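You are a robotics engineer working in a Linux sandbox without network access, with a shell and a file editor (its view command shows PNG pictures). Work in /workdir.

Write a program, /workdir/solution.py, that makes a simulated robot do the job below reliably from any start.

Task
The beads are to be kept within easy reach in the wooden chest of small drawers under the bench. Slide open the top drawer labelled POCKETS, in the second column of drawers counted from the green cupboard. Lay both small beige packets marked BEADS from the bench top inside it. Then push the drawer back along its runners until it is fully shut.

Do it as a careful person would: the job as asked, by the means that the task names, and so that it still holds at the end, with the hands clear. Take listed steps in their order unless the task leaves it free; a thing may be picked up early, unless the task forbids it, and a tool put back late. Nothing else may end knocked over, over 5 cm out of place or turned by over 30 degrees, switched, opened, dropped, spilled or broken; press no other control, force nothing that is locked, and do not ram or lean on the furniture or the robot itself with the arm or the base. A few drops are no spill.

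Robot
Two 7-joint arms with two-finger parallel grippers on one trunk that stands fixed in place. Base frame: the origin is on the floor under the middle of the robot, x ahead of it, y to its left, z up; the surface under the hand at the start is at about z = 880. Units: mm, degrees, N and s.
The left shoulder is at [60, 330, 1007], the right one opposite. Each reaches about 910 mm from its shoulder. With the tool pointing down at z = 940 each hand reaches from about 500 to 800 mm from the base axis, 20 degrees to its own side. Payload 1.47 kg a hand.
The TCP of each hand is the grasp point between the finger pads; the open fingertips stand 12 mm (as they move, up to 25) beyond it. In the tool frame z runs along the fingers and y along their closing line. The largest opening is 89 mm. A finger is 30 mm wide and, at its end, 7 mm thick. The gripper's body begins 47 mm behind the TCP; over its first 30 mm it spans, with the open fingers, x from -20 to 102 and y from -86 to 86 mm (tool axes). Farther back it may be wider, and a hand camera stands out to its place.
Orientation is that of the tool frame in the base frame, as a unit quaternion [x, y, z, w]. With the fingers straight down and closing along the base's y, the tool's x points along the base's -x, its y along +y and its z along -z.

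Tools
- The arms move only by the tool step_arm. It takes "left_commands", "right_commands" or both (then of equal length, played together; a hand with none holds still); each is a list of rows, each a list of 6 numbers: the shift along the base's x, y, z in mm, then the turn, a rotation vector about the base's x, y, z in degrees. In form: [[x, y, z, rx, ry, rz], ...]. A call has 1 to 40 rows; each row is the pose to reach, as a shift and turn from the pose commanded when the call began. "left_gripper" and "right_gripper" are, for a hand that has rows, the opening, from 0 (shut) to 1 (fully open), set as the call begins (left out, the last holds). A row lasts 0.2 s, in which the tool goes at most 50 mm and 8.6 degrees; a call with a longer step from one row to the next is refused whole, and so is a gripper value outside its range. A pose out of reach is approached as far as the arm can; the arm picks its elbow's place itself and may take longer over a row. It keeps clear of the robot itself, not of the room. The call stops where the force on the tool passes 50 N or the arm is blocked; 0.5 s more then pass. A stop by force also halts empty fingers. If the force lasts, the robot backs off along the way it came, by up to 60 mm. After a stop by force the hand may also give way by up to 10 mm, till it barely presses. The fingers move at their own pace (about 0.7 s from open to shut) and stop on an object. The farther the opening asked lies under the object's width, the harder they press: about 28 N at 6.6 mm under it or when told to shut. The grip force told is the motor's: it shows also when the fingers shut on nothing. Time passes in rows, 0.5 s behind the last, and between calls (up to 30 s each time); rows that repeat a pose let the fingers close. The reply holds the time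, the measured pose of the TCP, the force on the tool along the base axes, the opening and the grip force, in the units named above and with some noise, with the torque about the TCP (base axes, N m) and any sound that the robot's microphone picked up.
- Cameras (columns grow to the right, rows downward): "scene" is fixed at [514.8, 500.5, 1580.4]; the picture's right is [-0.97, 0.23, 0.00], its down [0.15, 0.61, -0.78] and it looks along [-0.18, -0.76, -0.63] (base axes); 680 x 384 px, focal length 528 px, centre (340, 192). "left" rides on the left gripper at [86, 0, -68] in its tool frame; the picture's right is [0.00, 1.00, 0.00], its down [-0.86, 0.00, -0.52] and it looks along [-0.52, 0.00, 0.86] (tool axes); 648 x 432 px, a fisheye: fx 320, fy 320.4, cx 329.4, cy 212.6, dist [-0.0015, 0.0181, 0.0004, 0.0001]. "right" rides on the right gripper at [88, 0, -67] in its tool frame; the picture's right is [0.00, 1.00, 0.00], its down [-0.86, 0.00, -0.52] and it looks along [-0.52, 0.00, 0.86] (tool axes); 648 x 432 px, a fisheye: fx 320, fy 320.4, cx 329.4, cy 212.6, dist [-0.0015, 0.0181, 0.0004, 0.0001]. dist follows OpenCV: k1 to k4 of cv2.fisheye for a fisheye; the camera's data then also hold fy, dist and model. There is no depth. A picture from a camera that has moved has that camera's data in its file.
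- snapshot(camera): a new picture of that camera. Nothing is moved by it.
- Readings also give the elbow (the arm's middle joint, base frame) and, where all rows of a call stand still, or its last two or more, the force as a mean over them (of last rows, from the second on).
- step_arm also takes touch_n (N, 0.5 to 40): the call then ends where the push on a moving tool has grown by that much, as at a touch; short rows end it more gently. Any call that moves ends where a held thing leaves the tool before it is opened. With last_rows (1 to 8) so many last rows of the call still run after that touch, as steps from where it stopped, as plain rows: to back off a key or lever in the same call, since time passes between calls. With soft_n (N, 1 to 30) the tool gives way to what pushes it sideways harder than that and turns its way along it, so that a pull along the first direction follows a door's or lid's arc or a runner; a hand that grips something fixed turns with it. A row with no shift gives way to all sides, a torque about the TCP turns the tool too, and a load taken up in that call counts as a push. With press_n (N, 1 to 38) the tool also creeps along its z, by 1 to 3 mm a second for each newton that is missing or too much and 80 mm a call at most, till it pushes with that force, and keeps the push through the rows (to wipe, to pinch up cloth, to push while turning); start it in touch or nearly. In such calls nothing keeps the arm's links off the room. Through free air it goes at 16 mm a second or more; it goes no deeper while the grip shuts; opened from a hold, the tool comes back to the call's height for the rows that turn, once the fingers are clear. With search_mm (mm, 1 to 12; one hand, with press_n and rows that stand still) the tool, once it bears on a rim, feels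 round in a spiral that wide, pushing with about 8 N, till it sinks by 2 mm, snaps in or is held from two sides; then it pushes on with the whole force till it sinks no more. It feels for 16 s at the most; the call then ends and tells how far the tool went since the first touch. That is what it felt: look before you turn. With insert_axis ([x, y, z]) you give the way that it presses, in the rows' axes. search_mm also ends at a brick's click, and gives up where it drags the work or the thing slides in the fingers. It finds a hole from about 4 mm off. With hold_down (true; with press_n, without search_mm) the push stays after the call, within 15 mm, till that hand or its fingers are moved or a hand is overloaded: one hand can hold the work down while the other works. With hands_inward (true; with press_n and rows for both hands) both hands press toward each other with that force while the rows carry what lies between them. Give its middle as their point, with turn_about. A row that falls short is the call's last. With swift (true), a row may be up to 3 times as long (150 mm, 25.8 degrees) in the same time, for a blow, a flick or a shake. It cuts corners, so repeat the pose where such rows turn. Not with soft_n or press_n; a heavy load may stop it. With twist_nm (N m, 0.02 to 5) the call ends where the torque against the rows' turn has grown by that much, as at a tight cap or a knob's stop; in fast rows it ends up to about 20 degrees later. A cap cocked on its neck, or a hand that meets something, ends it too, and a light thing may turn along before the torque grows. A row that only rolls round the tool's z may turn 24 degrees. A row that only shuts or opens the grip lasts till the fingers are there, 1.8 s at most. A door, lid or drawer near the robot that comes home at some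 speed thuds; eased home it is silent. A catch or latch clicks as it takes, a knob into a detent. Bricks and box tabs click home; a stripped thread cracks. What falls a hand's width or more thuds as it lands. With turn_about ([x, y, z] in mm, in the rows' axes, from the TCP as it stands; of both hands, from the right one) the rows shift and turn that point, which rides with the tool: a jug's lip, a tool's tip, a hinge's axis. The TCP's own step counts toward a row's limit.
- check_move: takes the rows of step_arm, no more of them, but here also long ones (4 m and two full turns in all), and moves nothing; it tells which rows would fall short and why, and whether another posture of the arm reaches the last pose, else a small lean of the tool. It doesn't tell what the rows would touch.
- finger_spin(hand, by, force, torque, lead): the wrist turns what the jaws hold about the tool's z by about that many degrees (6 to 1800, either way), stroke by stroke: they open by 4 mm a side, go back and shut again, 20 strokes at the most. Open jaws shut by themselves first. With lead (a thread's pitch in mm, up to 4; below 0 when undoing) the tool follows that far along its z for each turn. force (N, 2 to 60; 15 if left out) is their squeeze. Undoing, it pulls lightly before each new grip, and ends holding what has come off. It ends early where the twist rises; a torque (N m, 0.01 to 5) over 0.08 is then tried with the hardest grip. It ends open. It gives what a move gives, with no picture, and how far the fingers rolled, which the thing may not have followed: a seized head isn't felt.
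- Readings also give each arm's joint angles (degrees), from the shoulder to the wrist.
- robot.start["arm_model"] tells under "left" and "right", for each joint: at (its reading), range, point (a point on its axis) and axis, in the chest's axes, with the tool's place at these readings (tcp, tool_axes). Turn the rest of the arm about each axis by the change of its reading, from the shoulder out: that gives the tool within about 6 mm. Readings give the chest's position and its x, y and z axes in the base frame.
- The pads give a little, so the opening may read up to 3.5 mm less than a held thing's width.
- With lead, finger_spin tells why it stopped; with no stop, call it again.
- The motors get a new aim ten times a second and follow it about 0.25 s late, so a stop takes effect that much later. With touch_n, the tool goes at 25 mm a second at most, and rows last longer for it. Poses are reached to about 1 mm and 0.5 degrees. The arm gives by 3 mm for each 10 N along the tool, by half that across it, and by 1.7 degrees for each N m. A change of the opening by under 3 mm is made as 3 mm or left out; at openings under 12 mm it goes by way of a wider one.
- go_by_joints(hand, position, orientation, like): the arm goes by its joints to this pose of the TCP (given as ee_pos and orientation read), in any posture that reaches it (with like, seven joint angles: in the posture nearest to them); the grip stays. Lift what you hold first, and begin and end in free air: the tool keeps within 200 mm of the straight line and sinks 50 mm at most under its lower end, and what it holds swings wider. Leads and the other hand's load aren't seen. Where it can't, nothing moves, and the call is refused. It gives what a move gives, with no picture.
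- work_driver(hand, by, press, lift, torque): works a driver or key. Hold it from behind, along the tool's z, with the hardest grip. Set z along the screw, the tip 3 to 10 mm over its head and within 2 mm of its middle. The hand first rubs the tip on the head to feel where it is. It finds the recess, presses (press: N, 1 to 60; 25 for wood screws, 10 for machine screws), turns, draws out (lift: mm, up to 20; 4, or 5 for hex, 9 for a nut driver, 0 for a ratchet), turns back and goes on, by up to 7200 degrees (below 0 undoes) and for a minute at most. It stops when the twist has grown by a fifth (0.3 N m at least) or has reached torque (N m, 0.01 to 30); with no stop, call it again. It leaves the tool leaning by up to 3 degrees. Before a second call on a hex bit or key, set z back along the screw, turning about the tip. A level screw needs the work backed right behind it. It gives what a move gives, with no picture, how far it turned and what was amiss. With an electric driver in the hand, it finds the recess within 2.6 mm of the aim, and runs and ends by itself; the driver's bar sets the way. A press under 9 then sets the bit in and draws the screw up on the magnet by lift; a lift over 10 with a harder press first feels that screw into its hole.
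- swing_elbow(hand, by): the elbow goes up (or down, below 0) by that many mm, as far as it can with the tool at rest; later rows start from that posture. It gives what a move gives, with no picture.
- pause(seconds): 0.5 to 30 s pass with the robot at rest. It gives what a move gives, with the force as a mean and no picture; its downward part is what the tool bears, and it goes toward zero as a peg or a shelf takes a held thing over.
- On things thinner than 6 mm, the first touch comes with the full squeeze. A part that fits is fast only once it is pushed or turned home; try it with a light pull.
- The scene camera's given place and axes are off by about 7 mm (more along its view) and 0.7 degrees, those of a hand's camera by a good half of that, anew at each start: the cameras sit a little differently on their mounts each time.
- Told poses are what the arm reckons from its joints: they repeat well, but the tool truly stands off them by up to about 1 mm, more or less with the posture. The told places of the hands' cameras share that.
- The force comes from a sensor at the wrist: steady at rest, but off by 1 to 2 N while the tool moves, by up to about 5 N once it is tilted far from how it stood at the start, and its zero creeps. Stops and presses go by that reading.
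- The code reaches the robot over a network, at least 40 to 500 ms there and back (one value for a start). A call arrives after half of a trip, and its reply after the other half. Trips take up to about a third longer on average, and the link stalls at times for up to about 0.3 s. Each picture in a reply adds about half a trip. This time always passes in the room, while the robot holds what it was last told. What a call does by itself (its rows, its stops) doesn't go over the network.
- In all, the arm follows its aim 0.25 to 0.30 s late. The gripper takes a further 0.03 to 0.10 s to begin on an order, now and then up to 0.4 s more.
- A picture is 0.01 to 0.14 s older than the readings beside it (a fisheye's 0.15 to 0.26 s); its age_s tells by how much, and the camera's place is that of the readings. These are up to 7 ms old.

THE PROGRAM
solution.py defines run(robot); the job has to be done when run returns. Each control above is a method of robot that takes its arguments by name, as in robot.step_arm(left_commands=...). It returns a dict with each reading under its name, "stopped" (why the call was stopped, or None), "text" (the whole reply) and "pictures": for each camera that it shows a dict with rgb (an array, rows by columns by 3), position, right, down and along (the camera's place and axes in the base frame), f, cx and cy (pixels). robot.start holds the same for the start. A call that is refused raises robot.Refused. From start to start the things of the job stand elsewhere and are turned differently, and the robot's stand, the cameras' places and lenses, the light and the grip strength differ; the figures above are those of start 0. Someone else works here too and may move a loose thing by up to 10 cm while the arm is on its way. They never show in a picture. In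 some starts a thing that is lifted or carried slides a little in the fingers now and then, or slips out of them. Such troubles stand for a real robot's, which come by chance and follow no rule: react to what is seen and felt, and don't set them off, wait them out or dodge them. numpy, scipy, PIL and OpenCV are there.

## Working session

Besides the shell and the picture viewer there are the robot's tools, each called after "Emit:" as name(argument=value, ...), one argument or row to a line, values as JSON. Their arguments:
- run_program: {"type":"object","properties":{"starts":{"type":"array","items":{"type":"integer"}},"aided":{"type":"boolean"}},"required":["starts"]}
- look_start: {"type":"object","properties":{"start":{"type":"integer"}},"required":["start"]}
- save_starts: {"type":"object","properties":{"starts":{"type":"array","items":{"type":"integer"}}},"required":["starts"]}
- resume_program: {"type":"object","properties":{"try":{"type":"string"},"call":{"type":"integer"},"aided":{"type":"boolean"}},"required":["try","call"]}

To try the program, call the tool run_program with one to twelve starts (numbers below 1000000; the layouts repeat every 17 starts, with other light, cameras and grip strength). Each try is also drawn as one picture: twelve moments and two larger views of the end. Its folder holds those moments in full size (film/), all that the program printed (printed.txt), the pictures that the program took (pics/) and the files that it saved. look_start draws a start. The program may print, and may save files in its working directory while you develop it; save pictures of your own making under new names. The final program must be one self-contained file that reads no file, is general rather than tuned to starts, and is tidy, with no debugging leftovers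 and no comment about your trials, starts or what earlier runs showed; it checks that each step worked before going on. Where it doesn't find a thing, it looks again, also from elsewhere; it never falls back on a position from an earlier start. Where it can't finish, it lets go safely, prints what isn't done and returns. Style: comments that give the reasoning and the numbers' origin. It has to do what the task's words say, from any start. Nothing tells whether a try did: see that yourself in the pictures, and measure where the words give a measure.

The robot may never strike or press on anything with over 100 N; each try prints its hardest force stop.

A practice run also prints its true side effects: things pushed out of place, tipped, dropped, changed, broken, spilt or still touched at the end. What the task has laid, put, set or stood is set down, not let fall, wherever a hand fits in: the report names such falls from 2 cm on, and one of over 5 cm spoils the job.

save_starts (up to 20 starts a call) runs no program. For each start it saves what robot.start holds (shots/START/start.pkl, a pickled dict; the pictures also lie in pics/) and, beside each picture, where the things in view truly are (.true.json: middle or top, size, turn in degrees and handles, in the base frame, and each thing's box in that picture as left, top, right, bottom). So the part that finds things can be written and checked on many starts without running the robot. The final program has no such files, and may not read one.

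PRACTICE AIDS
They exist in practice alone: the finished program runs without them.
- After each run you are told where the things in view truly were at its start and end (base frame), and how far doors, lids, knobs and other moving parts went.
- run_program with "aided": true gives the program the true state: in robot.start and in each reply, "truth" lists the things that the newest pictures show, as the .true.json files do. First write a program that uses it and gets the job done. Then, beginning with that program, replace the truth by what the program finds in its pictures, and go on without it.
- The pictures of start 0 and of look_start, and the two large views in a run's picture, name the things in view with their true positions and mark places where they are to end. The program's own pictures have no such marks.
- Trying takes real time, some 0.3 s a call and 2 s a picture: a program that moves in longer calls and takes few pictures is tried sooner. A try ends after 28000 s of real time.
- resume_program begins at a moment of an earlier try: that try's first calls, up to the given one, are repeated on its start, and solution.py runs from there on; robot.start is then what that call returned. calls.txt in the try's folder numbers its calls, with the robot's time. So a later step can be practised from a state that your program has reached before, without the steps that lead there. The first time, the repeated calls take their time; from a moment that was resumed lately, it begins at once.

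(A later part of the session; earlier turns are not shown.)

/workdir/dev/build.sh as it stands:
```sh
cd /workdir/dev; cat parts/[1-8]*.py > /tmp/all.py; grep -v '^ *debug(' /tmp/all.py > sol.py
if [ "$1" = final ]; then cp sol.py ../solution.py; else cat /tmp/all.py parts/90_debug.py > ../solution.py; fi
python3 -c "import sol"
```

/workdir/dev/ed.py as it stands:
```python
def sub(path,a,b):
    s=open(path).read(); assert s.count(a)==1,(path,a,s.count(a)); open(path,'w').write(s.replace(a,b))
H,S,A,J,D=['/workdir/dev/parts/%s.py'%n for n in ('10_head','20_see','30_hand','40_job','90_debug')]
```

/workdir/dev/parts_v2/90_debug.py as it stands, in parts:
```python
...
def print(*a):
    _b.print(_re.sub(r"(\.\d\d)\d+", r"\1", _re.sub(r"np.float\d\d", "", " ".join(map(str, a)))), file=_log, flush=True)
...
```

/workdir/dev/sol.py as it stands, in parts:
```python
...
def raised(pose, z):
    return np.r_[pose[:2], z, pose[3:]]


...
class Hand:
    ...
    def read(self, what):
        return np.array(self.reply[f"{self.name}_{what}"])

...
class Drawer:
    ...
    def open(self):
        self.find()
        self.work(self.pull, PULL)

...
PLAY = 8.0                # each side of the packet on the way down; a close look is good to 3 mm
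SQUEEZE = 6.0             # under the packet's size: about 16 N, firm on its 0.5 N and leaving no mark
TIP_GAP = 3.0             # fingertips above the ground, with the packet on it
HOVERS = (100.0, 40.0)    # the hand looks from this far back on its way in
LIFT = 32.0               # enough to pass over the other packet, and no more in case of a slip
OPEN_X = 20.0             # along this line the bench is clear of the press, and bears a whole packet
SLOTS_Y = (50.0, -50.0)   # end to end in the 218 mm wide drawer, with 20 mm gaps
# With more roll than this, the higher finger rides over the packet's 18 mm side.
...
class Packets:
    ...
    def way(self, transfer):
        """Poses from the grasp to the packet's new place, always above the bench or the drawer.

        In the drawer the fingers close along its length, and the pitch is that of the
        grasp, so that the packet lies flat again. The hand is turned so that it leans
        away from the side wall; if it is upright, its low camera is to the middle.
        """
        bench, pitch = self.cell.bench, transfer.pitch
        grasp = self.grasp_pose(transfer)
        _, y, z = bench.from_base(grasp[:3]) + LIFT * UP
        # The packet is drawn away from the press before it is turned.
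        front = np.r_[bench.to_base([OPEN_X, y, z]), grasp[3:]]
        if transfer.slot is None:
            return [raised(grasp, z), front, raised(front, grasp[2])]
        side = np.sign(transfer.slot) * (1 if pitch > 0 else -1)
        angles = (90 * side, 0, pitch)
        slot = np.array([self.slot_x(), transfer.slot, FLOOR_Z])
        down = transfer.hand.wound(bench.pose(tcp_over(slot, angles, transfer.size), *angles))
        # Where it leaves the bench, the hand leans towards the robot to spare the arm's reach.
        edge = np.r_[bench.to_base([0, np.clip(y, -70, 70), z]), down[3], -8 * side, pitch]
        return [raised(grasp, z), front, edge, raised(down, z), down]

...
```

Emit:
resume_program(
  try="019_start107",
  call=41,
)

```text
start 107: the program ran to its end; ended at 111 s after 10 calls; force stops 0; side effects: packet was dropped, not set down; sealed beads packet was let fall 13 cm into its place; picture: runs/022_start107/film.png
truly, at the start (base frame, mm): pockets drawer middle [755.0, 169.0, 732.0], slid to 0.0 (shut 0.0, open 328.0); sealed beads packet middle [644.0, 228.0, 889.0], turned 10.0 degrees; sealed beads packet middle [657.0, -106.0, 889.0], turned -164.0 degrees; stiff felt sleeve middle [640.0, -280.0, 882.0], turned -90.0 degrees; heat press power key middle [750.0, 20.0, 967.0], slid to -0.0 (shut 0.0, open 3.0); transfer film middle [640.0, 540.0, 880.0], turned -90.0 degrees
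truly, at the end (base frame, mm): pockets drawer middle [486.0, 169.0, 732.0], slid to 269.0 (shut 0.0, open 328.0); sealed beads packet middle [644.0, 228.0, 889.0], turned 10.0 degrees; pockets drawer inside top [546.0, 169.0, 699.0], turned -90.0 degrees; sealed beads packet middle [434.0, 115.0, 708.0], turned -78.0 degrees; heat press power key middle [750.0, 20.0, 967.0], slid to -0.0 (shut 0.0, open 3.0); snap fastener middle [620.0, 770.0, 883.0], turned -180.0 degrees; heat press heat dial middle [850.0, 20.0, 975.0], turned to 60.0 degrees (shut 0.0, open 120.0); wax drawer middle [755.0, -92.0, 732.0], slid to 0.0 (shut 0.0, open 328.0)
truly, parts that move: pockets drawer slides from 0 (shut) to 328 (open) mm: 0 at the start, 0 to 269 on the way, 269 at the end; heat press power key slides from 0 (shut) to 3 (open) mm: -0 at the start, -0 to -0 on the way, -0 at the end; wax drawer slides from 0 (shut) to 328 (open) mm: 0 at the start, 0 to 0 on the way, 0 at the end; collars drawer slides from 0 (shut) to 328 (open) mm: 0 at the start, 0 to 0 on the way, 0 at the end; heat press heat dial turns from 0 (shut) to 120 (open) degrees: 60 at the start, 60 to 60 on the way, 60 at the end; polish drawer slides from 0 (shut) to 328 (open) mm: 0 at the start, 0 to 0 on the way, 0 at the end; hooks drawer slides from 0 (shut) to 328 (open) mm: 0 at the start, 0 to 0 on the way, 0 at the end; cuffs drawer slides from 0 (shut) to 328 (open) mm: 0 at the start, 0 to 0 on the way, 0 at the end
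[431.8, 122.4, 860.0] 65.6 0.0 [0.1, 0.0, 0.0] None
[432.0, 122.5, 735.5] 65.6 0.0 [0.0, 0.0, 0.0] None
[432.7, 123.9, 740.2] 43.5 0.4 [-0.3, 0.0, 6.8] None
[432.1, 122.8, 751.2] 43.5 0.0 [0.0, 0.1, -0.3] None
[438.5, 122.8, 751.1] 43.5 0.1 [-0.1, 0.0, 0.1] None
[438.4, 122.5, 740.3] 43.5 0.2 [-0.1, -0.2, 0.5] stopped in row 8 (right hand): the force on the tool changed by as much as was asked; the commanded pose now lies on the row's line, as far along as the tool got
[438.4, 122.5, 740.4] 59.7 0.0 [0.0, 0.1, 0.1] None
[437.4, 122.4, 961.0] 59.7 0.0 [0.1, 0.0, -0.1] None
```

```bash
cd /workdir/dev; sh build.sh final; ls ../runs/022_start107/pics
```

```text
059_right.json
059_right.png
```

```bash
cd /workdir && cat > solution.py <<'EOF'
import numpy as np
def run(robot):
    def mv(d, n, rz=0, **k):
        r = robot.step_arm(right_commands=[[*(np.array(d) * (i + 1) / n).tolist(), 0, 0, rz * (i + 1) / n] for i in range(n)], **k)
        print(r["right_ee_pos"], r["right_width"], r["right_grasp_force"], r["right_force"], r["stopped"])
    mv([-6, 0, 0], 4, 5, right_gripper=66 / 89)
    mv([0, 0, -135], 30, touch_n=5)
    mv([0, 0, 0], 3, right_gripper=44 / 89)
    mv([0, 0, 25], 3)
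    mv([6, 0, 0], 3, -5)
    mv([0, 0, -31], 20, touch_n=3)
    mv([0, 0, 0], 3, right_gripper=60 / 89)
    mv([0, 0, 220], 11)
EOF
```

```text
(no output)
```

Emit:
resume_program(
  try="019_start107",
  call=41,
)

```text
start 107: the program ran to its end; ended at 113 s after 8 calls; force stops 0; side effects: none; picture: runs/023_start107/film.png
truly, at the start (base frame, mm): pockets drawer middle [755.0, 169.0, 732.0], slid to 0.0 (shut 0.0, open 328.0); sealed beads packet middle [644.0, 228.0, 889.0], turned 10.0 degrees; sealed beads packet middle [657.0, -106.0, 889.0], turned -164.0 degrees; stiff felt sleeve middle [640.0, -280.0, 882.0], turned -90.0 degrees; heat press power key middle [750.0, 20.0, 967.0], slid to -0.0 (shut 0.0, open 3.0); transfer film middle [640.0, 540.0, 880.0], turned -90.0 degrees
truly, at the end (base frame, mm): pockets drawer middle [486.0, 169.0, 732.0], slid to 269.1 (shut 0.0, open 328.0); sealed beads packet middle [644.0, 228.0, 889.0], turned 10.0 degrees; pockets drawer inside top [546.0, 169.0, 699.0], turned -90.0 degrees; sealed beads packet middle [439.0, 120.0, 708.0], turned -90.0 degrees; heat press power key middle [750.0, 20.0, 967.0], slid to -0.0 (shut 0.0, open 3.0); snap fastener middle [620.0, 770.0, 883.0], turned -180.0 degrees; heat press heat dial middle [850.0, 20.0, 975.0], turned to 60.0 degrees (shut 0.0, open 120.0); wax drawer middle [755.0, -92.0, 732.0], slid to 0.0 (shut 0.0, open 328.0)
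truly, parts that move: pockets drawer slides from 0 (shut) to 328 (open) mm: 0 at the start, 0 to 269.1 on the way, 269.1 at the end; heat press power key slides from 0 (shut) to 3 (open) mm: -0 at the start, -0 to -0 on the way, -0 at the end; collars drawer slides from 0 (shut) to 328 (open) mm: 0 at the start, 0 to 0 on the way, 0 at the end; wax drawer slides from 0 (shut) to 328 (open) mm: 0 at the start, 0 to 0 on the way, 0 at the end; polish drawer slides from 0 (shut) to 328 (open) mm: 0 at the start, 0 to 0 on the way, 0 at the end; hooks drawer slides from 0 (shut) to 328 (open) mm: 0 at the start, 0 to 0 on the way, 0 at the end; cuffs drawer slides from 0 (shut) to 328 (open) mm: 0 at the start, 0 to 0 on the way, 0 at the end; heat press heat dial turns from 0 (shut) to 120 (open) degrees: 60 at the start, 60 to 60 on the way, 60 at the end
[432.6, 122.0, 756.3] 65.6 0.0 [0.0, 0.0, -0.1] None
[433.5, 121.6, 718.6] 65.6 0.1 [0.1, 0.0, 0.5] stopped in row 10 (right hand): the force on the tool changed by as much as was asked; the commanded pose now lies on the row's line, as far along as the tool got
[433.0, 122.9, 721.9] 49.1 16.3 [-1.4, -0.3, 5.2] None
[433.1, 121.7, 743.9] 49.1 16.8 [0.0, 0.1, -0.8] None
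[438.8, 122.8, 743.9] 49.1 16.3 [-0.2, 0.2, -0.7] None
[439.1, 122.1, 721.9] 49.1 16.4 [0.1, 0.4, 0.0] stopped in row 16 (right hand): the force on the tool changed by as much as was asked; the commanded pose now lies on the row's line, as far along as the tool got
[439.1, 122.1, 721.9] 59.7 0.1 [-0.1, 0.2, -0.1] None
[438.6, 122.0, 942.3] 59.7 0.1 [0.2, -0.2, -0.3] None
```

```bash
cd /workdir/dev; sh build.sh final
```

```text
(no output)
```

```bash
cd /workdir && cat > solution.py <<'EOF'
import numpy as np
def run(robot):
    def mv(d, n, rz=0, **k):
        r = robot.step_arm(right_commands=[[*(np.array(d) * (i + 1) / n).tolist(), 0, 0, rz * (i + 1) / n] for i in range(n)], **k)
        print(r["right_ee_pos"], r["right_width"], r["right_grasp_force"], r["right_force"], r["stopped"] and r["stopped"][:30], "thud" in r["text"])
        return np.array(r["right_ee_pos"])
    print(robot.start["right_ee_pos"], robot.start["stopped"])
    p = np.array(robot.start["right_ee_pos"])
    if not robot.start["stopped"]:
        p = mv([0, 0, 850 - p[2]], 10)
    p = mv([0, 0, 0], 4, right_gripper=70 / 89)
    t = min((t for t in robot.snapshot(camera="right")["truth"] if "beads" in t["name"]), key=lambda t: t["centre"][2])
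    print(t["centre"], t["yaw"], t["tilt"])
    turn = (t["yaw"] + 180) % 180 - 90
    p = mv([t["centre"][0] - p[0], t["centre"][1] - p[1], 0], 4, turn)
    mv([0, 0, 724.5 - p[2]], 30, touch_n=5)
    p = mv([0, 0, 0], 3, right_gripper=44 / 89)
    mv([0, 0, 25], 3)
    mv([439 - p[0], 120 - p[1], 0], 3, -turn)
    mv([0, 0, -31], 20, touch_n=3)
    mv([0, 0, 0], 3, right_gripper=60 / 89)
    mv([0, 0, 220], 11)
EOF
```

```text
(no output)
```

Emit:
resume_program(
  try="019_start107",
  call=41,
  aided=true,
)

```text
start 107: the program ran to its end; ended at 121 s after 11 calls; force stops 0; side effects: packet was dropped, not set down; sealed beads packet was let fall 8 cm into its place; picture: runs/024_start107/film.png
truly, at the start (base frame, mm): pockets drawer middle [755.0, 169.0, 732.0], slid to 0.0 (shut 0.0, open 328.0); sealed beads packet middle [644.0, 228.0, 889.0], turned 10.0 degrees; sealed beads packet middle [657.0, -106.0, 889.0], turned -164.0 degrees; stiff felt sleeve middle [640.0, -280.0, 882.0], turned -90.0 degrees; heat press power key middle [750.0, 20.0, 967.0], slid to -0.0 (shut 0.0, open 3.0); transfer film middle [640.0, 540.0, 880.0], turned -90.0 degrees
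truly, at the end (base frame, mm): pockets drawer middle [486.0, 169.0, 732.0], slid to 269.1 (shut 0.0, open 328.0); sealed beads packet middle [644.0, 228.0, 889.0], turned 10.0 degrees; pockets drawer inside top [546.0, 169.0, 699.0], turned -90.0 degrees; sealed beads packet middle [438.0, 121.0, 708.0], turned -90.0 degrees; heat press power key middle [750.0, 20.0, 967.0], slid to -0.0 (shut 0.0, open 3.0); snap fastener middle [620.0, 770.0, 883.0], turned -180.0 degrees; heat press heat dial middle [850.0, 20.0, 975.0], turned to 60.0 degrees (shut 0.0, open 120.0); wax drawer middle [755.0, -92.0, 732.0], slid to 0.0 (shut 0.0, open 328.0)
truly, parts that move: pockets drawer slides from 0 (shut) to 328 (open) mm: 0 at the start, 0 to 269.1 on the way, 269.1 at the end; heat press power key slides from 0 (shut) to 3 (open) mm: -0 at the start, -0 to -0 on the way, -0 at the end; collars drawer slides from 0 (shut) to 328 (open) mm: 0 at the start, 0 to 0 on the way, 0 at the end; wax drawer slides from 0 (shut) to 328 (open) mm: 0 at the start, 0 to 0 on the way, 0 at the end; polish drawer slides from 0 (shut) to 328 (open) mm: 0 at the start, 0 to 0 on the way, 0 at the end; hooks drawer slides from 0 (shut) to 328 (open) mm: 0 at the start, 0 to 0 on the way, 0 at the end; heat press heat dial turns from 0 (shut) to 120 (open) degrees: 60 at the start, 60 to 60 on the way, 60 at the end; cuffs drawer slides from 0 (shut) to 328 (open) mm: 0 at the start, 0 to 0 on the way, 0 at the end
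[438.5, 122.1, 755.9] None
[439.1, 122.1, 850.7] 49.1 17.0 [-0.1, 0.2, -0.5] None False
[438.9, 122.2, 850.6] 69.5 0.1 [-0.1, 0.2, -0.2] None True
[439.0, 122.0, 708.0] -90.0 0
[439.0, 122.3, 850.6] 69.5 0.1 [-0.2, 0.0, -0.1] None False
[438.9, 121.7, 724.2] 69.5 0.0 [0.0, 0.1, 0.1] None False
[439.0, 121.7, 724.2] 49.1 18.8 [-0.1, 0.0, 0.2] None False
[439.3, 121.7, 749.5] 49.1 18.7 [0.0, 0.0, -0.6] None False
[438.9, 119.9, 749.1] 49.1 18.2 [0.0, 0.2, -0.6] None False
[439.0, 120.0, 724.0] 49.1 18.6 [-0.3, 0.0, 0.4] stopped in row 19 (right hand) False
[439.0, 120.0, 724.0] 59.7 0.0 [-0.2, 0.1, 0.1] None False
[438.5, 119.6, 944.4] 59.7 0.1 [0.0, 0.1, -0.3] None False
```

```bash
cd /workdir/dev; sh build.sh final
```

```text
(no output)
```

```bash
cd /workdir/dev && cat > t15.py <<'EOF'
import glob,re,sys
for f in sorted(glob.glob('../runs/0[12]*_start*/log.txt')):
    L=open(f).read().split('\n'); out=[]
    rec=[]
    for l in L:
        m=re.match(r'  \[(\d+)\] (\d+)s ([lr]) \[(.*?)\] q.*F\[(.*?)\] w([\d.]+)/(\d+)(.*)',l)
        if m: rec.append((int(m[1]),int(m[2]),m[3],[float(x) for x in m[4].split(',')],float(m[6]),int(m[7]),m[8]))
        elif l.startswith('plan'): rec.append(l)
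    i=0;plan=None
    while i<len(rec):
        r=rec[i]
        if isinstance(r,str): plan=r.split(')')[-2].split(',')[1:3] if r.count(')')>1 else r; plan=re.findall(r'-?\d+',r.split('),')[-1])[:2]
        elif 44<r[4]<56 and r[5]>5:
            j=i
            while not isinstance(rec[j+1],str) and rec[j+1][5]>5 and 'left the' not in rec[j][6]: j+=1
            if not isinstance(rec[j+1],str) and 'left the' in rec[j+1][6]: j+=1
            e=rec[j]
            if 'left the' in e[6]: out.append('SLIP(leg%d z%.0f t%d F%d)'%(j-i,e[3][2],e[1]-r[1],r[5]))
            else: out.append('%.1f%s'%(e[3][2]-(r[3][2]-181),'' if plan==['0','0'] else '/'+','.join(plan)))
            i=j
        i+=1
    print(f.split('/')[2].replace('_start','_'),' '.join(out),end=' | ')
EOF
python3 t15.py
```

```text
010_12 -0.5/0,12 | 010_15 -0.2 | 010_2  | 011_12 -0.1 -0.4/0,-12 | 011_15 0.0 -0.3 | 011_2 2.7 SLIP(leg1 z940 t2 F13) -0.2/0,12 | 012_0 -0.2 -0.4 | 012_1 -0.5 -1.3/0,-12 | 012_11 -0.5 -0.6/0,-12 | 012_13 -0.4 -0.4/0,22 | 012_14 -0.5 2.9/-8,12 | 012_3 -0.5 3.0/8,12 | 012_5 -0.7/0,12 -0.4 | 012_6 -0.4 -0.2/0,12 | 013_10 -0.4 -0.3/0,12 | 013_16 -0.6 -0.5 | 013_3 -0.4 3.1/-8,0 | 013_4 -0.6 -0.2/0,12 | 013_7 3.2 -0.3 | 013_8 -0.2 SLIP(leg2 z941 t3 F17) -0.2/0,12 | 013_9 -0.2 6.0/0,12 | 014_20 5.3/13,12 5.3/-13,12 | 014_21 4.6/13,0 5.5/-13,12 | 015_20 -0.9 -0.9 | 015_22 -0.1 -0.4/0,12 | 015_32 -0.5 -0.4 | 016_34  | 016_35 SLIP(leg6 z938 t17 F21) 189.8 188.6 181.6/8,0 12.5/-8,0 | 016_45 -0.5/0,-12 -0.3/0,12 | 016_46  | 016_47  | 017_34 11.2 SLIP(leg1 z940 t2 F16) -0.6/0,12 | 017_35 -0.2/0,12 20.2/0,22 | 017_46 SLIP(leg1 z937 t1 F17) SLIP(leg1 z941 t1 F18) 9.0/0,12 -0.6/0,-12 | 017_47 -0.3 0.0/0,22 | 018_34 5.9 3.9 | 018_35 -0.3/0,12 7.4/0,22 | 018_46 2.1/0,12 -0.6/0,-12 | 018_49 -0.5 -0.5 |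 020_106 4.1/0,12 SLIP(leg1 z941 t1 F14) -0.4 | 020_107 4.3 10.3/0,12 | 
```

```bash
cd /workdir/dev && sh build.sh && sed -i 's/^SQUEEZE = 6.0 /SQUEEZE = 12.0/' ../solution.py && grep -n "^SQUEEZE" ../solution.py
```

```text
816:SQUEEZE = 12.0            # under the packet's size: about 16 N, firm on its 0.5 N and leaving no mark
```

Emit:
run_program(
  starts=[34,35,46,107,9],
)

```text
start 34: the program ran to its end; ended at 238 s after 103 calls; force stops 0; side effects: none; picture: runs/025_start34/film.png
truly, at the start (base frame, mm): pockets drawer middle [724.0, -415.0, 732.0], slid to 0.0 (shut 0.0, open 328.0); sealed beads packet middle [571.0, -325.0, 889.0], turned -169.0 degrees; sealed beads packet middle [513.0, -420.0, 889.0], turned -121.0 degrees; stiff felt sleeve middle [325.0, -651.0, 882.0], turned -135.0 degrees; heat press power key middle [615.0, -516.0, 967.0], slid to -0.0 (shut 0.0, open 3.0); heat press heat dial middle [686.0, -587.0, 975.0], turned to 60.0 degrees (shut 0.0, open 120.0); stiff felt sleeve middle [170.0, -806.0, 882.0], turned -135.0 degrees; wax drawer middle [540.0, -599.0, 732.0], slid to 0.0 (shut 0.0, open 328.0)
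truly, at the end (base frame, mm): pockets drawer middle [724.0, -415.0, 732.0], slid to 0.0 (shut 0.0, open 328.0); stiff felt sleeve middle [325.0, -651.0, 882.0], turned -135.0 degrees; stiff felt sleeve middle [170.0, -806.0, 882.0], turned -135.0 degrees; heat press power key middle [615.0, -516.0, 967.0], slid to -0.0 (shut 0.0, open 3.0); wax drawer middle [540.0, -599.0, 732.0], slid to 0.0 (shut 0.0, open 328.0)
truly, parts that move: pockets drawer slides from 0 (shut) to 328 (open) mm: 0 at the start, 0 to 270.2 on the way, 0 at the end; heat press power key slides from 0 (shut) to 3 (open) mm: -0 at the start, -0 to -0 on the way, -0 at the end; heat press heat dial turns from 0 (shut) to 120 (open) degrees: 60 at the start, 60 to 60 on the way, 60 at the end; wax drawer slides from 0 (shut) to 328 (open) mm: 0 at the start, 0 to 0 on the way, 0 at the end; collars drawer slides from 0 (shut) to 328 (open) mm: 0 at the start, 0 to 0 on the way, 0 at the end; hooks drawer slides from 0 (shut) to 328 (open) mm: 0 at the start, 0 to 0 on the way, 0 at the end; polish drawer slides from 0 (shut) to 328 (open) mm: 0 at the start, 0 to 0 on the way, 0 at the end; chalk drawer slides from 0 (shut) to 328 (open) mm: 0 at the start, 0 to 0 on the way, 0 at the end

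start 35: the program ran to its end; ended at 229 s after 100 calls; force stops 0; side effects: none; picture: runs/025_start35/film.png
truly, at the start (base frame, mm): pockets drawer middle [755.0, 219.0, 732.0], slid to 0.0 (shut 0.0, open 328.0); sealed beads packet middle [661.0, 236.0, 889.0], turned -131.0 degrees; sealed beads packet middle [596.0, -79.0, 889.0], turned 73.0 degrees; stiff felt sleeve middle [640.0, -230.0, 882.0], turned -90.0 degrees; transfer film middle [640.0, 590.0, 880.0], turned -90.0 degrees; heat press heat dial middle [850.0, 70.0, 975.0], turned to 60.0 degrees (shut 0.0, open 120.0)
truly, at the end (base frame, mm): pockets drawer middle [755.0, 219.0, 732.0], slid to 0.0 (shut 0.0, open 328.0); sealed beads packet middle [707.0, 271.0, 708.0], turned -90.0 degrees; sealed beads packet middle [707.0, 170.0, 708.0], turned 90.0 degrees; transfer film middle [640.0, 690.0, 880.0], turned -90.0 degrees; transfer film middle [640.0, 590.0, 880.0], turned -90.0 degrees; dusty loafer middle [640.0, -780.0, 922.0], turned 180.0 degrees; snap fastener middle [620.0, 820.0, 883.0], turned 180.0 degrees
truly, parts that move: pockets drawer slides from 0 (shut) to 328 (open) mm: 0 at the start, 0 to 268.9 on the way, 0 at the end; heat press heat dial turns from 0 (shut) to 120 (open) degrees: 60 at the start, 60 to 60 on the way, 60 at the end; wax drawer slides from 0 (shut) to 328 (open) mm: 0 at the start, 0 to 0 on the way, 0 at the end; collars drawer slides from 0 (shut) to 328 (open) mm: 0 at the start, 0 to 0 on the way, 0 at the end; hooks drawer slides from 0 (shut) to 328 (open) mm: 0 at the start, 0 to 0 on the way, 0 at the end; polish drawer slides from 0 (shut) to 328 (open) mm: 0 at the start, 0 to 0 on the way, 0 at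 the end; chalk drawer slides from 0 (shut) to 328 (open) mm: 0 at the start, 0 to 0 on the way, 0 at the end; cuffs drawer slides from 0 (shut) to 328 (open) mm: 0 at the start, 0 to 0 on the way, 0 at the end

start 46: the program ran to its end; ended at 206 s after 101 calls; force stops 0; side effects: none; picture: runs/025_start46/film.png
truly, at the start (base frame, mm): pockets drawer middle [618.0, -450.0, 732.0], slid to 0.0 (shut 0.0, open 328.0); sealed beads packet middle [513.0, -298.0, 889.0], turned 49.0 degrees; sealed beads packet middle [352.0, -501.0, 889.0], turned 36.0 degrees; heat press power key middle [509.0, -552.0, 967.0], slid to -0.0 (shut 0.0, open 3.0); heat press heat dial middle [580.0, -622.0, 975.0], turned to 60.0 degrees (shut 0.0, open 120.0); heat press platen middle [756.0, -502.0, 1139.0], turned to 0.0 degrees (shut 42.0, open 0.0); stiff felt sleeve middle [219.0, -686.0, 882.0], turned -135.0 degrees; heat press middle [742.0, -573.0, 960.0], turned -135.0 degrees; wax drawer middle [434.0, -634.0, 732.0], slid to 0.0 (shut 0.0, open 328.0)
truly, at the end (base frame, mm): pockets drawer middle [618.0, -450.0, 732.0], slid to 0.0 (shut 0.0, open 328.0); stiff felt sleeve middle [219.0, -686.0, 882.0], turned -135.0 degrees; heat press power key middle [509.0, -552.0, 967.0], slid to -0.0 (shut 0.0, open 3.0); stiff felt sleeve middle [64.0, -841.0, 882.0], turned -135.0 degrees; heat press heat dial middle [580.0, -622.0, 975.0], turned to 60.0 degrees (shut 0.0, open 120.0); wax drawer middle [434.0, -634.0, 732.0], slid to 0.0 (shut 0.0, open 328.0)
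truly, parts that move: pockets drawer slides from 0 (shut) to 328 (open) mm: 0 at the start, 0 to 270.2 on the way, 0 at the end; heat press power key slides from 0 (shut) to 3 (open) mm: -0 at the start, -0 to -0 on the way, -0 at the end; heat press heat dial turns from 0 (shut) to 120 (open) degrees: 60 at the start, 60 to 60 on the way, 60 at the end; heat press platen turns from 42 (shut) to 0 (open) degrees: 0 at the start, 0 to 0 on the way, 0 at the end; wax drawer slides from 0 (shut) to 328 (open) mm: 0 at the start, 0 to 0 on the way, 0 at the end; collars drawer slides from 0 (shut) to 328 (open) mm: 0 at the start, 0 to 0 on the way, 0 at the end; hooks drawer slides from 0 (shut) to 328 (open) mm: 0 at the start, 0 to 0 on the way, 0 at the end; polish drawer slides from 0 (shut) to 328 (open) mm: 0 at the start, 0 to 0 on the way, 0 at the end

start 107: the program ran to its end; ended at 222 s after 98 calls; force stops 0; side effects: none; picture: runs/025_start107/film.png
truly, at the start (base frame, mm): pockets drawer middle [755.0, 169.0, 732.0], slid to 0.0 (shut 0.0, open 328.0); sealed beads packet middle [644.0, 228.0, 889.0], turned 10.0 degrees; sealed beads packet middle [657.0, -106.0, 889.0], turned -164.0 degrees; stiff felt sleeve middle [640.0, -280.0, 882.0], turned -90.0 degrees; heat press power key middle [750.0, 20.0, 967.0], slid to -0.0 (shut 0.0, open 3.0); transfer film middle [640.0, 540.0, 880.0], turned -90.0 degrees
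truly, at the end (base frame, mm): pockets drawer middle [755.0, 169.0, 732.0], slid to 0.0 (shut 0.0, open 328.0); sealed beads packet middle [706.0, 223.0, 708.0], turned 90.0 degrees; sealed beads packet middle [707.0, 122.0, 708.0], turned -90.0 degrees; transfer film middle [640.0, 640.0, 880.0], turned -90.0 degrees; transfer film middle [640.0, 540.0, 880.0], turned -90.0 degrees
truly, parts that move: pockets drawer slides from 0 (shut) to 328 (open) mm: 0 at the start, 0 to 268 on the way, 0 at the end; heat press power key slides from 0 (shut) to 3 (open) mm: -0 at the start, -0 to -0 on the way, -0 at the end; heat press heat dial turns from 0 (shut) to 120 (open) degrees: 60 at the start, 60 to 60 on the way, 60 at the end; collars drawer slides from 0 (shut) to 328 (open) mm: 0 at the start, 0 to 0 on the way, 0 at the end; wax drawer slides from 0 (shut) to 328 (open) mm: 0 at the start, 0 to 0 on the way, 0 at the end; hooks drawer slides from 0 (shut) to 328 (open) mm: 0 at the start, 0 to 0 on the way, 0 at the end; chalk drawer slides from 0 (shut) to 328 (open) mm: 0 at the start, 0 to 0 on the way, 0 at the end; polish drawer slides from 0 (shut) to 328 (open) mm: 0 at the start, 0 to 0 on the way, 0 at the end

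start 9: the program ran to its end; ended at 290 s after 126 calls; force stops 0; side effects: none; picture: runs/025_start9/film.png
truly, at the start (base frame, mm): pockets drawer middle [755.0, 219.0, 732.0], slid to 0.0 (shut 0.0, open 328.0); sealed beads packet middle [569.0, -20.0, 889.0], turned 168.0 degrees; sealed beads packet middle [661.0, 188.0, 889.0], turned 16.0 degrees; transfer film middle [640.0, 590.0, 880.0], turned -90.0 degrees; transfer film middle [640.0, 690.0, 880.0], turned -90.0 degrees; heat press power key middle [750.0, 70.0, 967.0], slid to -0.0 (shut 0.0, open 3.0); stiff felt sleeve middle [640.0, -230.0, 882.0], turned -90.0 degrees; heat press platen middle [890.0, 280.0, 1139.0], turned to 0.0 degrees (shut 42.0, open 0.0); snap fastener middle [620.0, 820.0, 883.0], turned 180.0 degrees
truly, at the end (base frame, mm): pockets drawer middle [755.0, 219.0, 732.0], slid to 0.0 (shut 0.0, open 328.0); sealed beads packet middle [709.0, 169.0, 708.0], turned -90.0 degrees; sealed beads packet middle [709.0, 269.0, 708.0], turned 90.0 degrees; transfer film middle [640.0, 690.0, 880.0], turned -90.0 degrees; transfer film middle [640.0, 590.0, 880.0], turned -90.0 degrees; dusty loafer middle [640.0, -780.0, 922.0], turned 180.0 degrees; snap fastener middle [620.0, 820.0, 883.0], turned 180.0 degrees
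truly, parts that move: pockets drawer slides from 0 (shut) to 328 (open) mm: 0 at the start, 0 to 269.1 on the way, 0 at the end; heat press power key slides from 0 (shut) to 3 (open) mm: -0 at the start, -0 to -0 on the way, -0 at the end; heat press platen turns from 42 (shut) to 0 (open) degrees: 0 at the start, 0 to 0 on the way, 0 at the end; heat press heat dial turns from 0 (shut) to 120 (open) degrees: 60 at the start, 60 to 60 on the way, 60 at the end; wax drawer slides from 0 (shut) to 328 (open) mm: 0 at the start, 0 to 0 on the way, 0 at the end; collars drawer slides from 0 (shut) to 328 (open) mm: 0 at the start, 0 to 0 on the way, 0 at the end; hooks drawer slides from 0 (shut) to 328 (open) mm: 0 at the start, 0 to 0 on the way, 0 at the end; polish drawer slides from 0 (shut) to 328 (open) mm: 0 at the start, 0 to 0 on the way, 0 at the end
```

```bash
cd /workdir/dev && sh build.sh final; python3 t15.py | tr '|' '\n' | grep "025_"; grep -h "w4[0-9]\.[0-9]/[1-9]" ../runs/025_start107/log.txt | cut -c1-160
```

```text
 025_107 -0.4 3.5/0,12 
 025_34 2.5 -0.4 
 025_35 0.4 -0.3/0,22 
 025_46 -0.2 4.3/0,-12 
 025_9 -0.4 SLIP(leg1 z937 t2 F28) 5.7 
  [36] 80s r [656.7, -104.8, 906.1] q[-4, 42, 38, 75, -26, 72, 18] F[0.0, 0.3, 0.9] w48.8/27
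  [37] 81s r [657.0, -104.8, 937.9] q[-4, 41, 39, 71, -26, 76, 18] F[-0.1, 0.1, -0.8] w48.8/27
  [38] 83s r [580.7, -105.3, 937.4] q[-14, 27, 45, 95, -20, 67, 20] F[0.0, -0.1, -0.7] w48.8/27
  [39] 86s r [560.4, 102.3, 937.6] q[11, 46, 51, 72, -42, 74, -28] F[-0.2, 0.2, -0.6] w48.8/27
  [40] 87s r [438.5, 121.8, 938.1] q[7, 38, 59, 88, -33, 73, -20] F[0.1, 0.1, -0.5] w48.8/27
  [41] 95s r [439.1, 122.5, 757.3] q[12, 52, 47, 96, -46, 54, -13] F[0.0, 0.0, -0.5] w48.8/27
  [42] 101s r [439.1, 121.8, 724.7] q[14, 54, 45, 95, -48, 51, -12] F[-0.1, 0.3, 0.2] w48.8/27 stopped in row 23 (right hand): TOUCH
  [62] 133s l [640.1, 227.7, 908.8] q[-23, 23, 38, 106, -26, 48, 38] F[0.2, 0.2, 0.7] w49.1/28
  [63] 135s l [640.1, 227.4, 940.8] q[-24, 21, 40, 103, -23, 52, 36] F[-0.2, 0.2, -0.6] w49.1/28
  [64] 136s l [580.1, 228.2, 940.3] q[-28, 8, 42, 118, -14, 46, 32] F[0.0, 0.3, -0.5] w49.1/28
  [65] 139s l [560.7, 227.8, 940.4] q[-16, 8, 34, 115, -22, 56, 120] F[0.2, 0.2, -0.3] w48.8/28
  [66] 141s l [439.2, 218.8, 939.8] q[-19, -12, 39, 131, -4, 62, 111] F[0.2, 0.3, -0.3] w48.8/28
  [67] 149s l [439.2, 218.7, 759.3] q[-15, 16, 34, 139, -35, 37, 138] F[0.2, 0.1, -0.4] w48.8/28
  [68] 153s l [439.4, 218.5, 731.3] q[-12, 21, 30, 138, -42, 34, 143] F[0.1, -0.1, 0.3] w48.8/28 stopped in row 20 (left hand): TOUCH
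```

```bash
cd /workdir/dev && grep -ho "w4[0-9]\.[0-9]/[1-9][0-9]" ../runs/025_start*/log.txt | sort | uniq -c | tr '\n' ' '; python3 - <<'EOF'
from ed import *
sub(J,'''SQUEEZE = 6.0             # under the packet's size: about 16 N, firm on its 0.5 N and leaving no mark
TIP_GAP = 3.0             # fingertips above the ground, with the packet on it
''','''# A packet is rigid, but only 18 mm high: it is gripped with the full force and as deep as
# the poses' error of 1 mm allows, so that it stays in hand if it slides a little.
SQUEEZE, TIP_GAP = 10.0, 1.5  # the opening asked under its size; fingertips above the ground
''')
sub(J,'''SLOTS_Y = (50.0, -50.0) ''','''FREE_DESCENT = 55.0       # down to this height over a slot the hand has 15 mm of room and more
SLOTS_Y = (50.0, -50.0) ''')
sub(J,'''        return [raised(grasp, z), front, edge, raised(down, z), down]''','''        return [raised(grasp, z), front, edge, raised(down, z), raised(down, down[2] + FREE_DESCENT), down]''')
EOF
sh build.sh; sed -n '/^PLAY/,/^ROLLS/p' sol.py
```

```text
      1 w48.8/26      13 w48.8/27      18 w48.8/28       1 w49.1/27      17 w49.1/28       7 w49.2/28       1 w49.3/27      12 w49.3/28       1 w49.3/29 PLAY = 8.0                # each side of the packet on the way down; a close look is good to 3 mm
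# A packet is rigid, but only 18 mm high: it is gripped with the full force and as deep as
# the poses' error of 1 mm allows, so that it stays in hand if it slides a little.
SQUEEZE, TIP_GAP = 10.0, 1.5  # the opening asked under its size; fingertips above the ground
HOVERS = (100.0, 40.0)    # the hand looks from this far back on its way in
LIFT = 32.0               # enough to pass over the other packet, and no more in case of a slip
OPEN_X = 20.0             # along this line the bench is clear of the press, and bears a whole packet
FREE_DESCENT = 55.0       # down to this height over a slot the hand has 15 mm of room and more
SLOTS_Y = (50.0, -50.0)   # end to end in the 218 mm wide drawer, with 20 mm gaps
# With more roll than this, the higher finger rides over the packet's 18 mm side.
ROLLS, PITCHES = (0, 8, -8), (0, 12, -12, 22, -22, 30)
```

```bash
cd /workdir/dev && python3 - <<'EOF'
from ed import *
s=open(J).read()
a=s.index('PLAY = 8.0');b=s.index('# With more roll than this')
s=s[:a]+'''# A packet is rigid, but only 18 mm high. It is gripped firmly and deep, so that it stays
# in hand even if it slides a little.
SQUEEZE = 10.0            # under the packet's size, which gives the gripper's full 28 N
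TIP_GAP = 1.5             # fingertips above the ground; told poses are good to 1 mm
PLAY = 8.0                # each side of the packet on the way down; a close look is good to 3 mm
HOVERS = (100.0, 40.0)    # the hand looks from this far back on its way in
LIFT = 32.0               # enough to pass over the other packet, and no more in case of a slip
OPEN_X = 20.0             # along this line the bench is clear of the press, and bears a whole packet
SLOTS_Y = (50.0, -50.0)   # end to end in the 218 mm wide drawer, with 20 mm gaps
FREE_HEIGHT = 55.0        # down to this height over a slot, the hand clears all by 10 mm or more
'''+s[b:]
s=s.replace('FREE_DESCENT','FREE_HEIGHT')
open(J,'w').write(s)
EOF
sh build.sh
```

```text
(no output)
```

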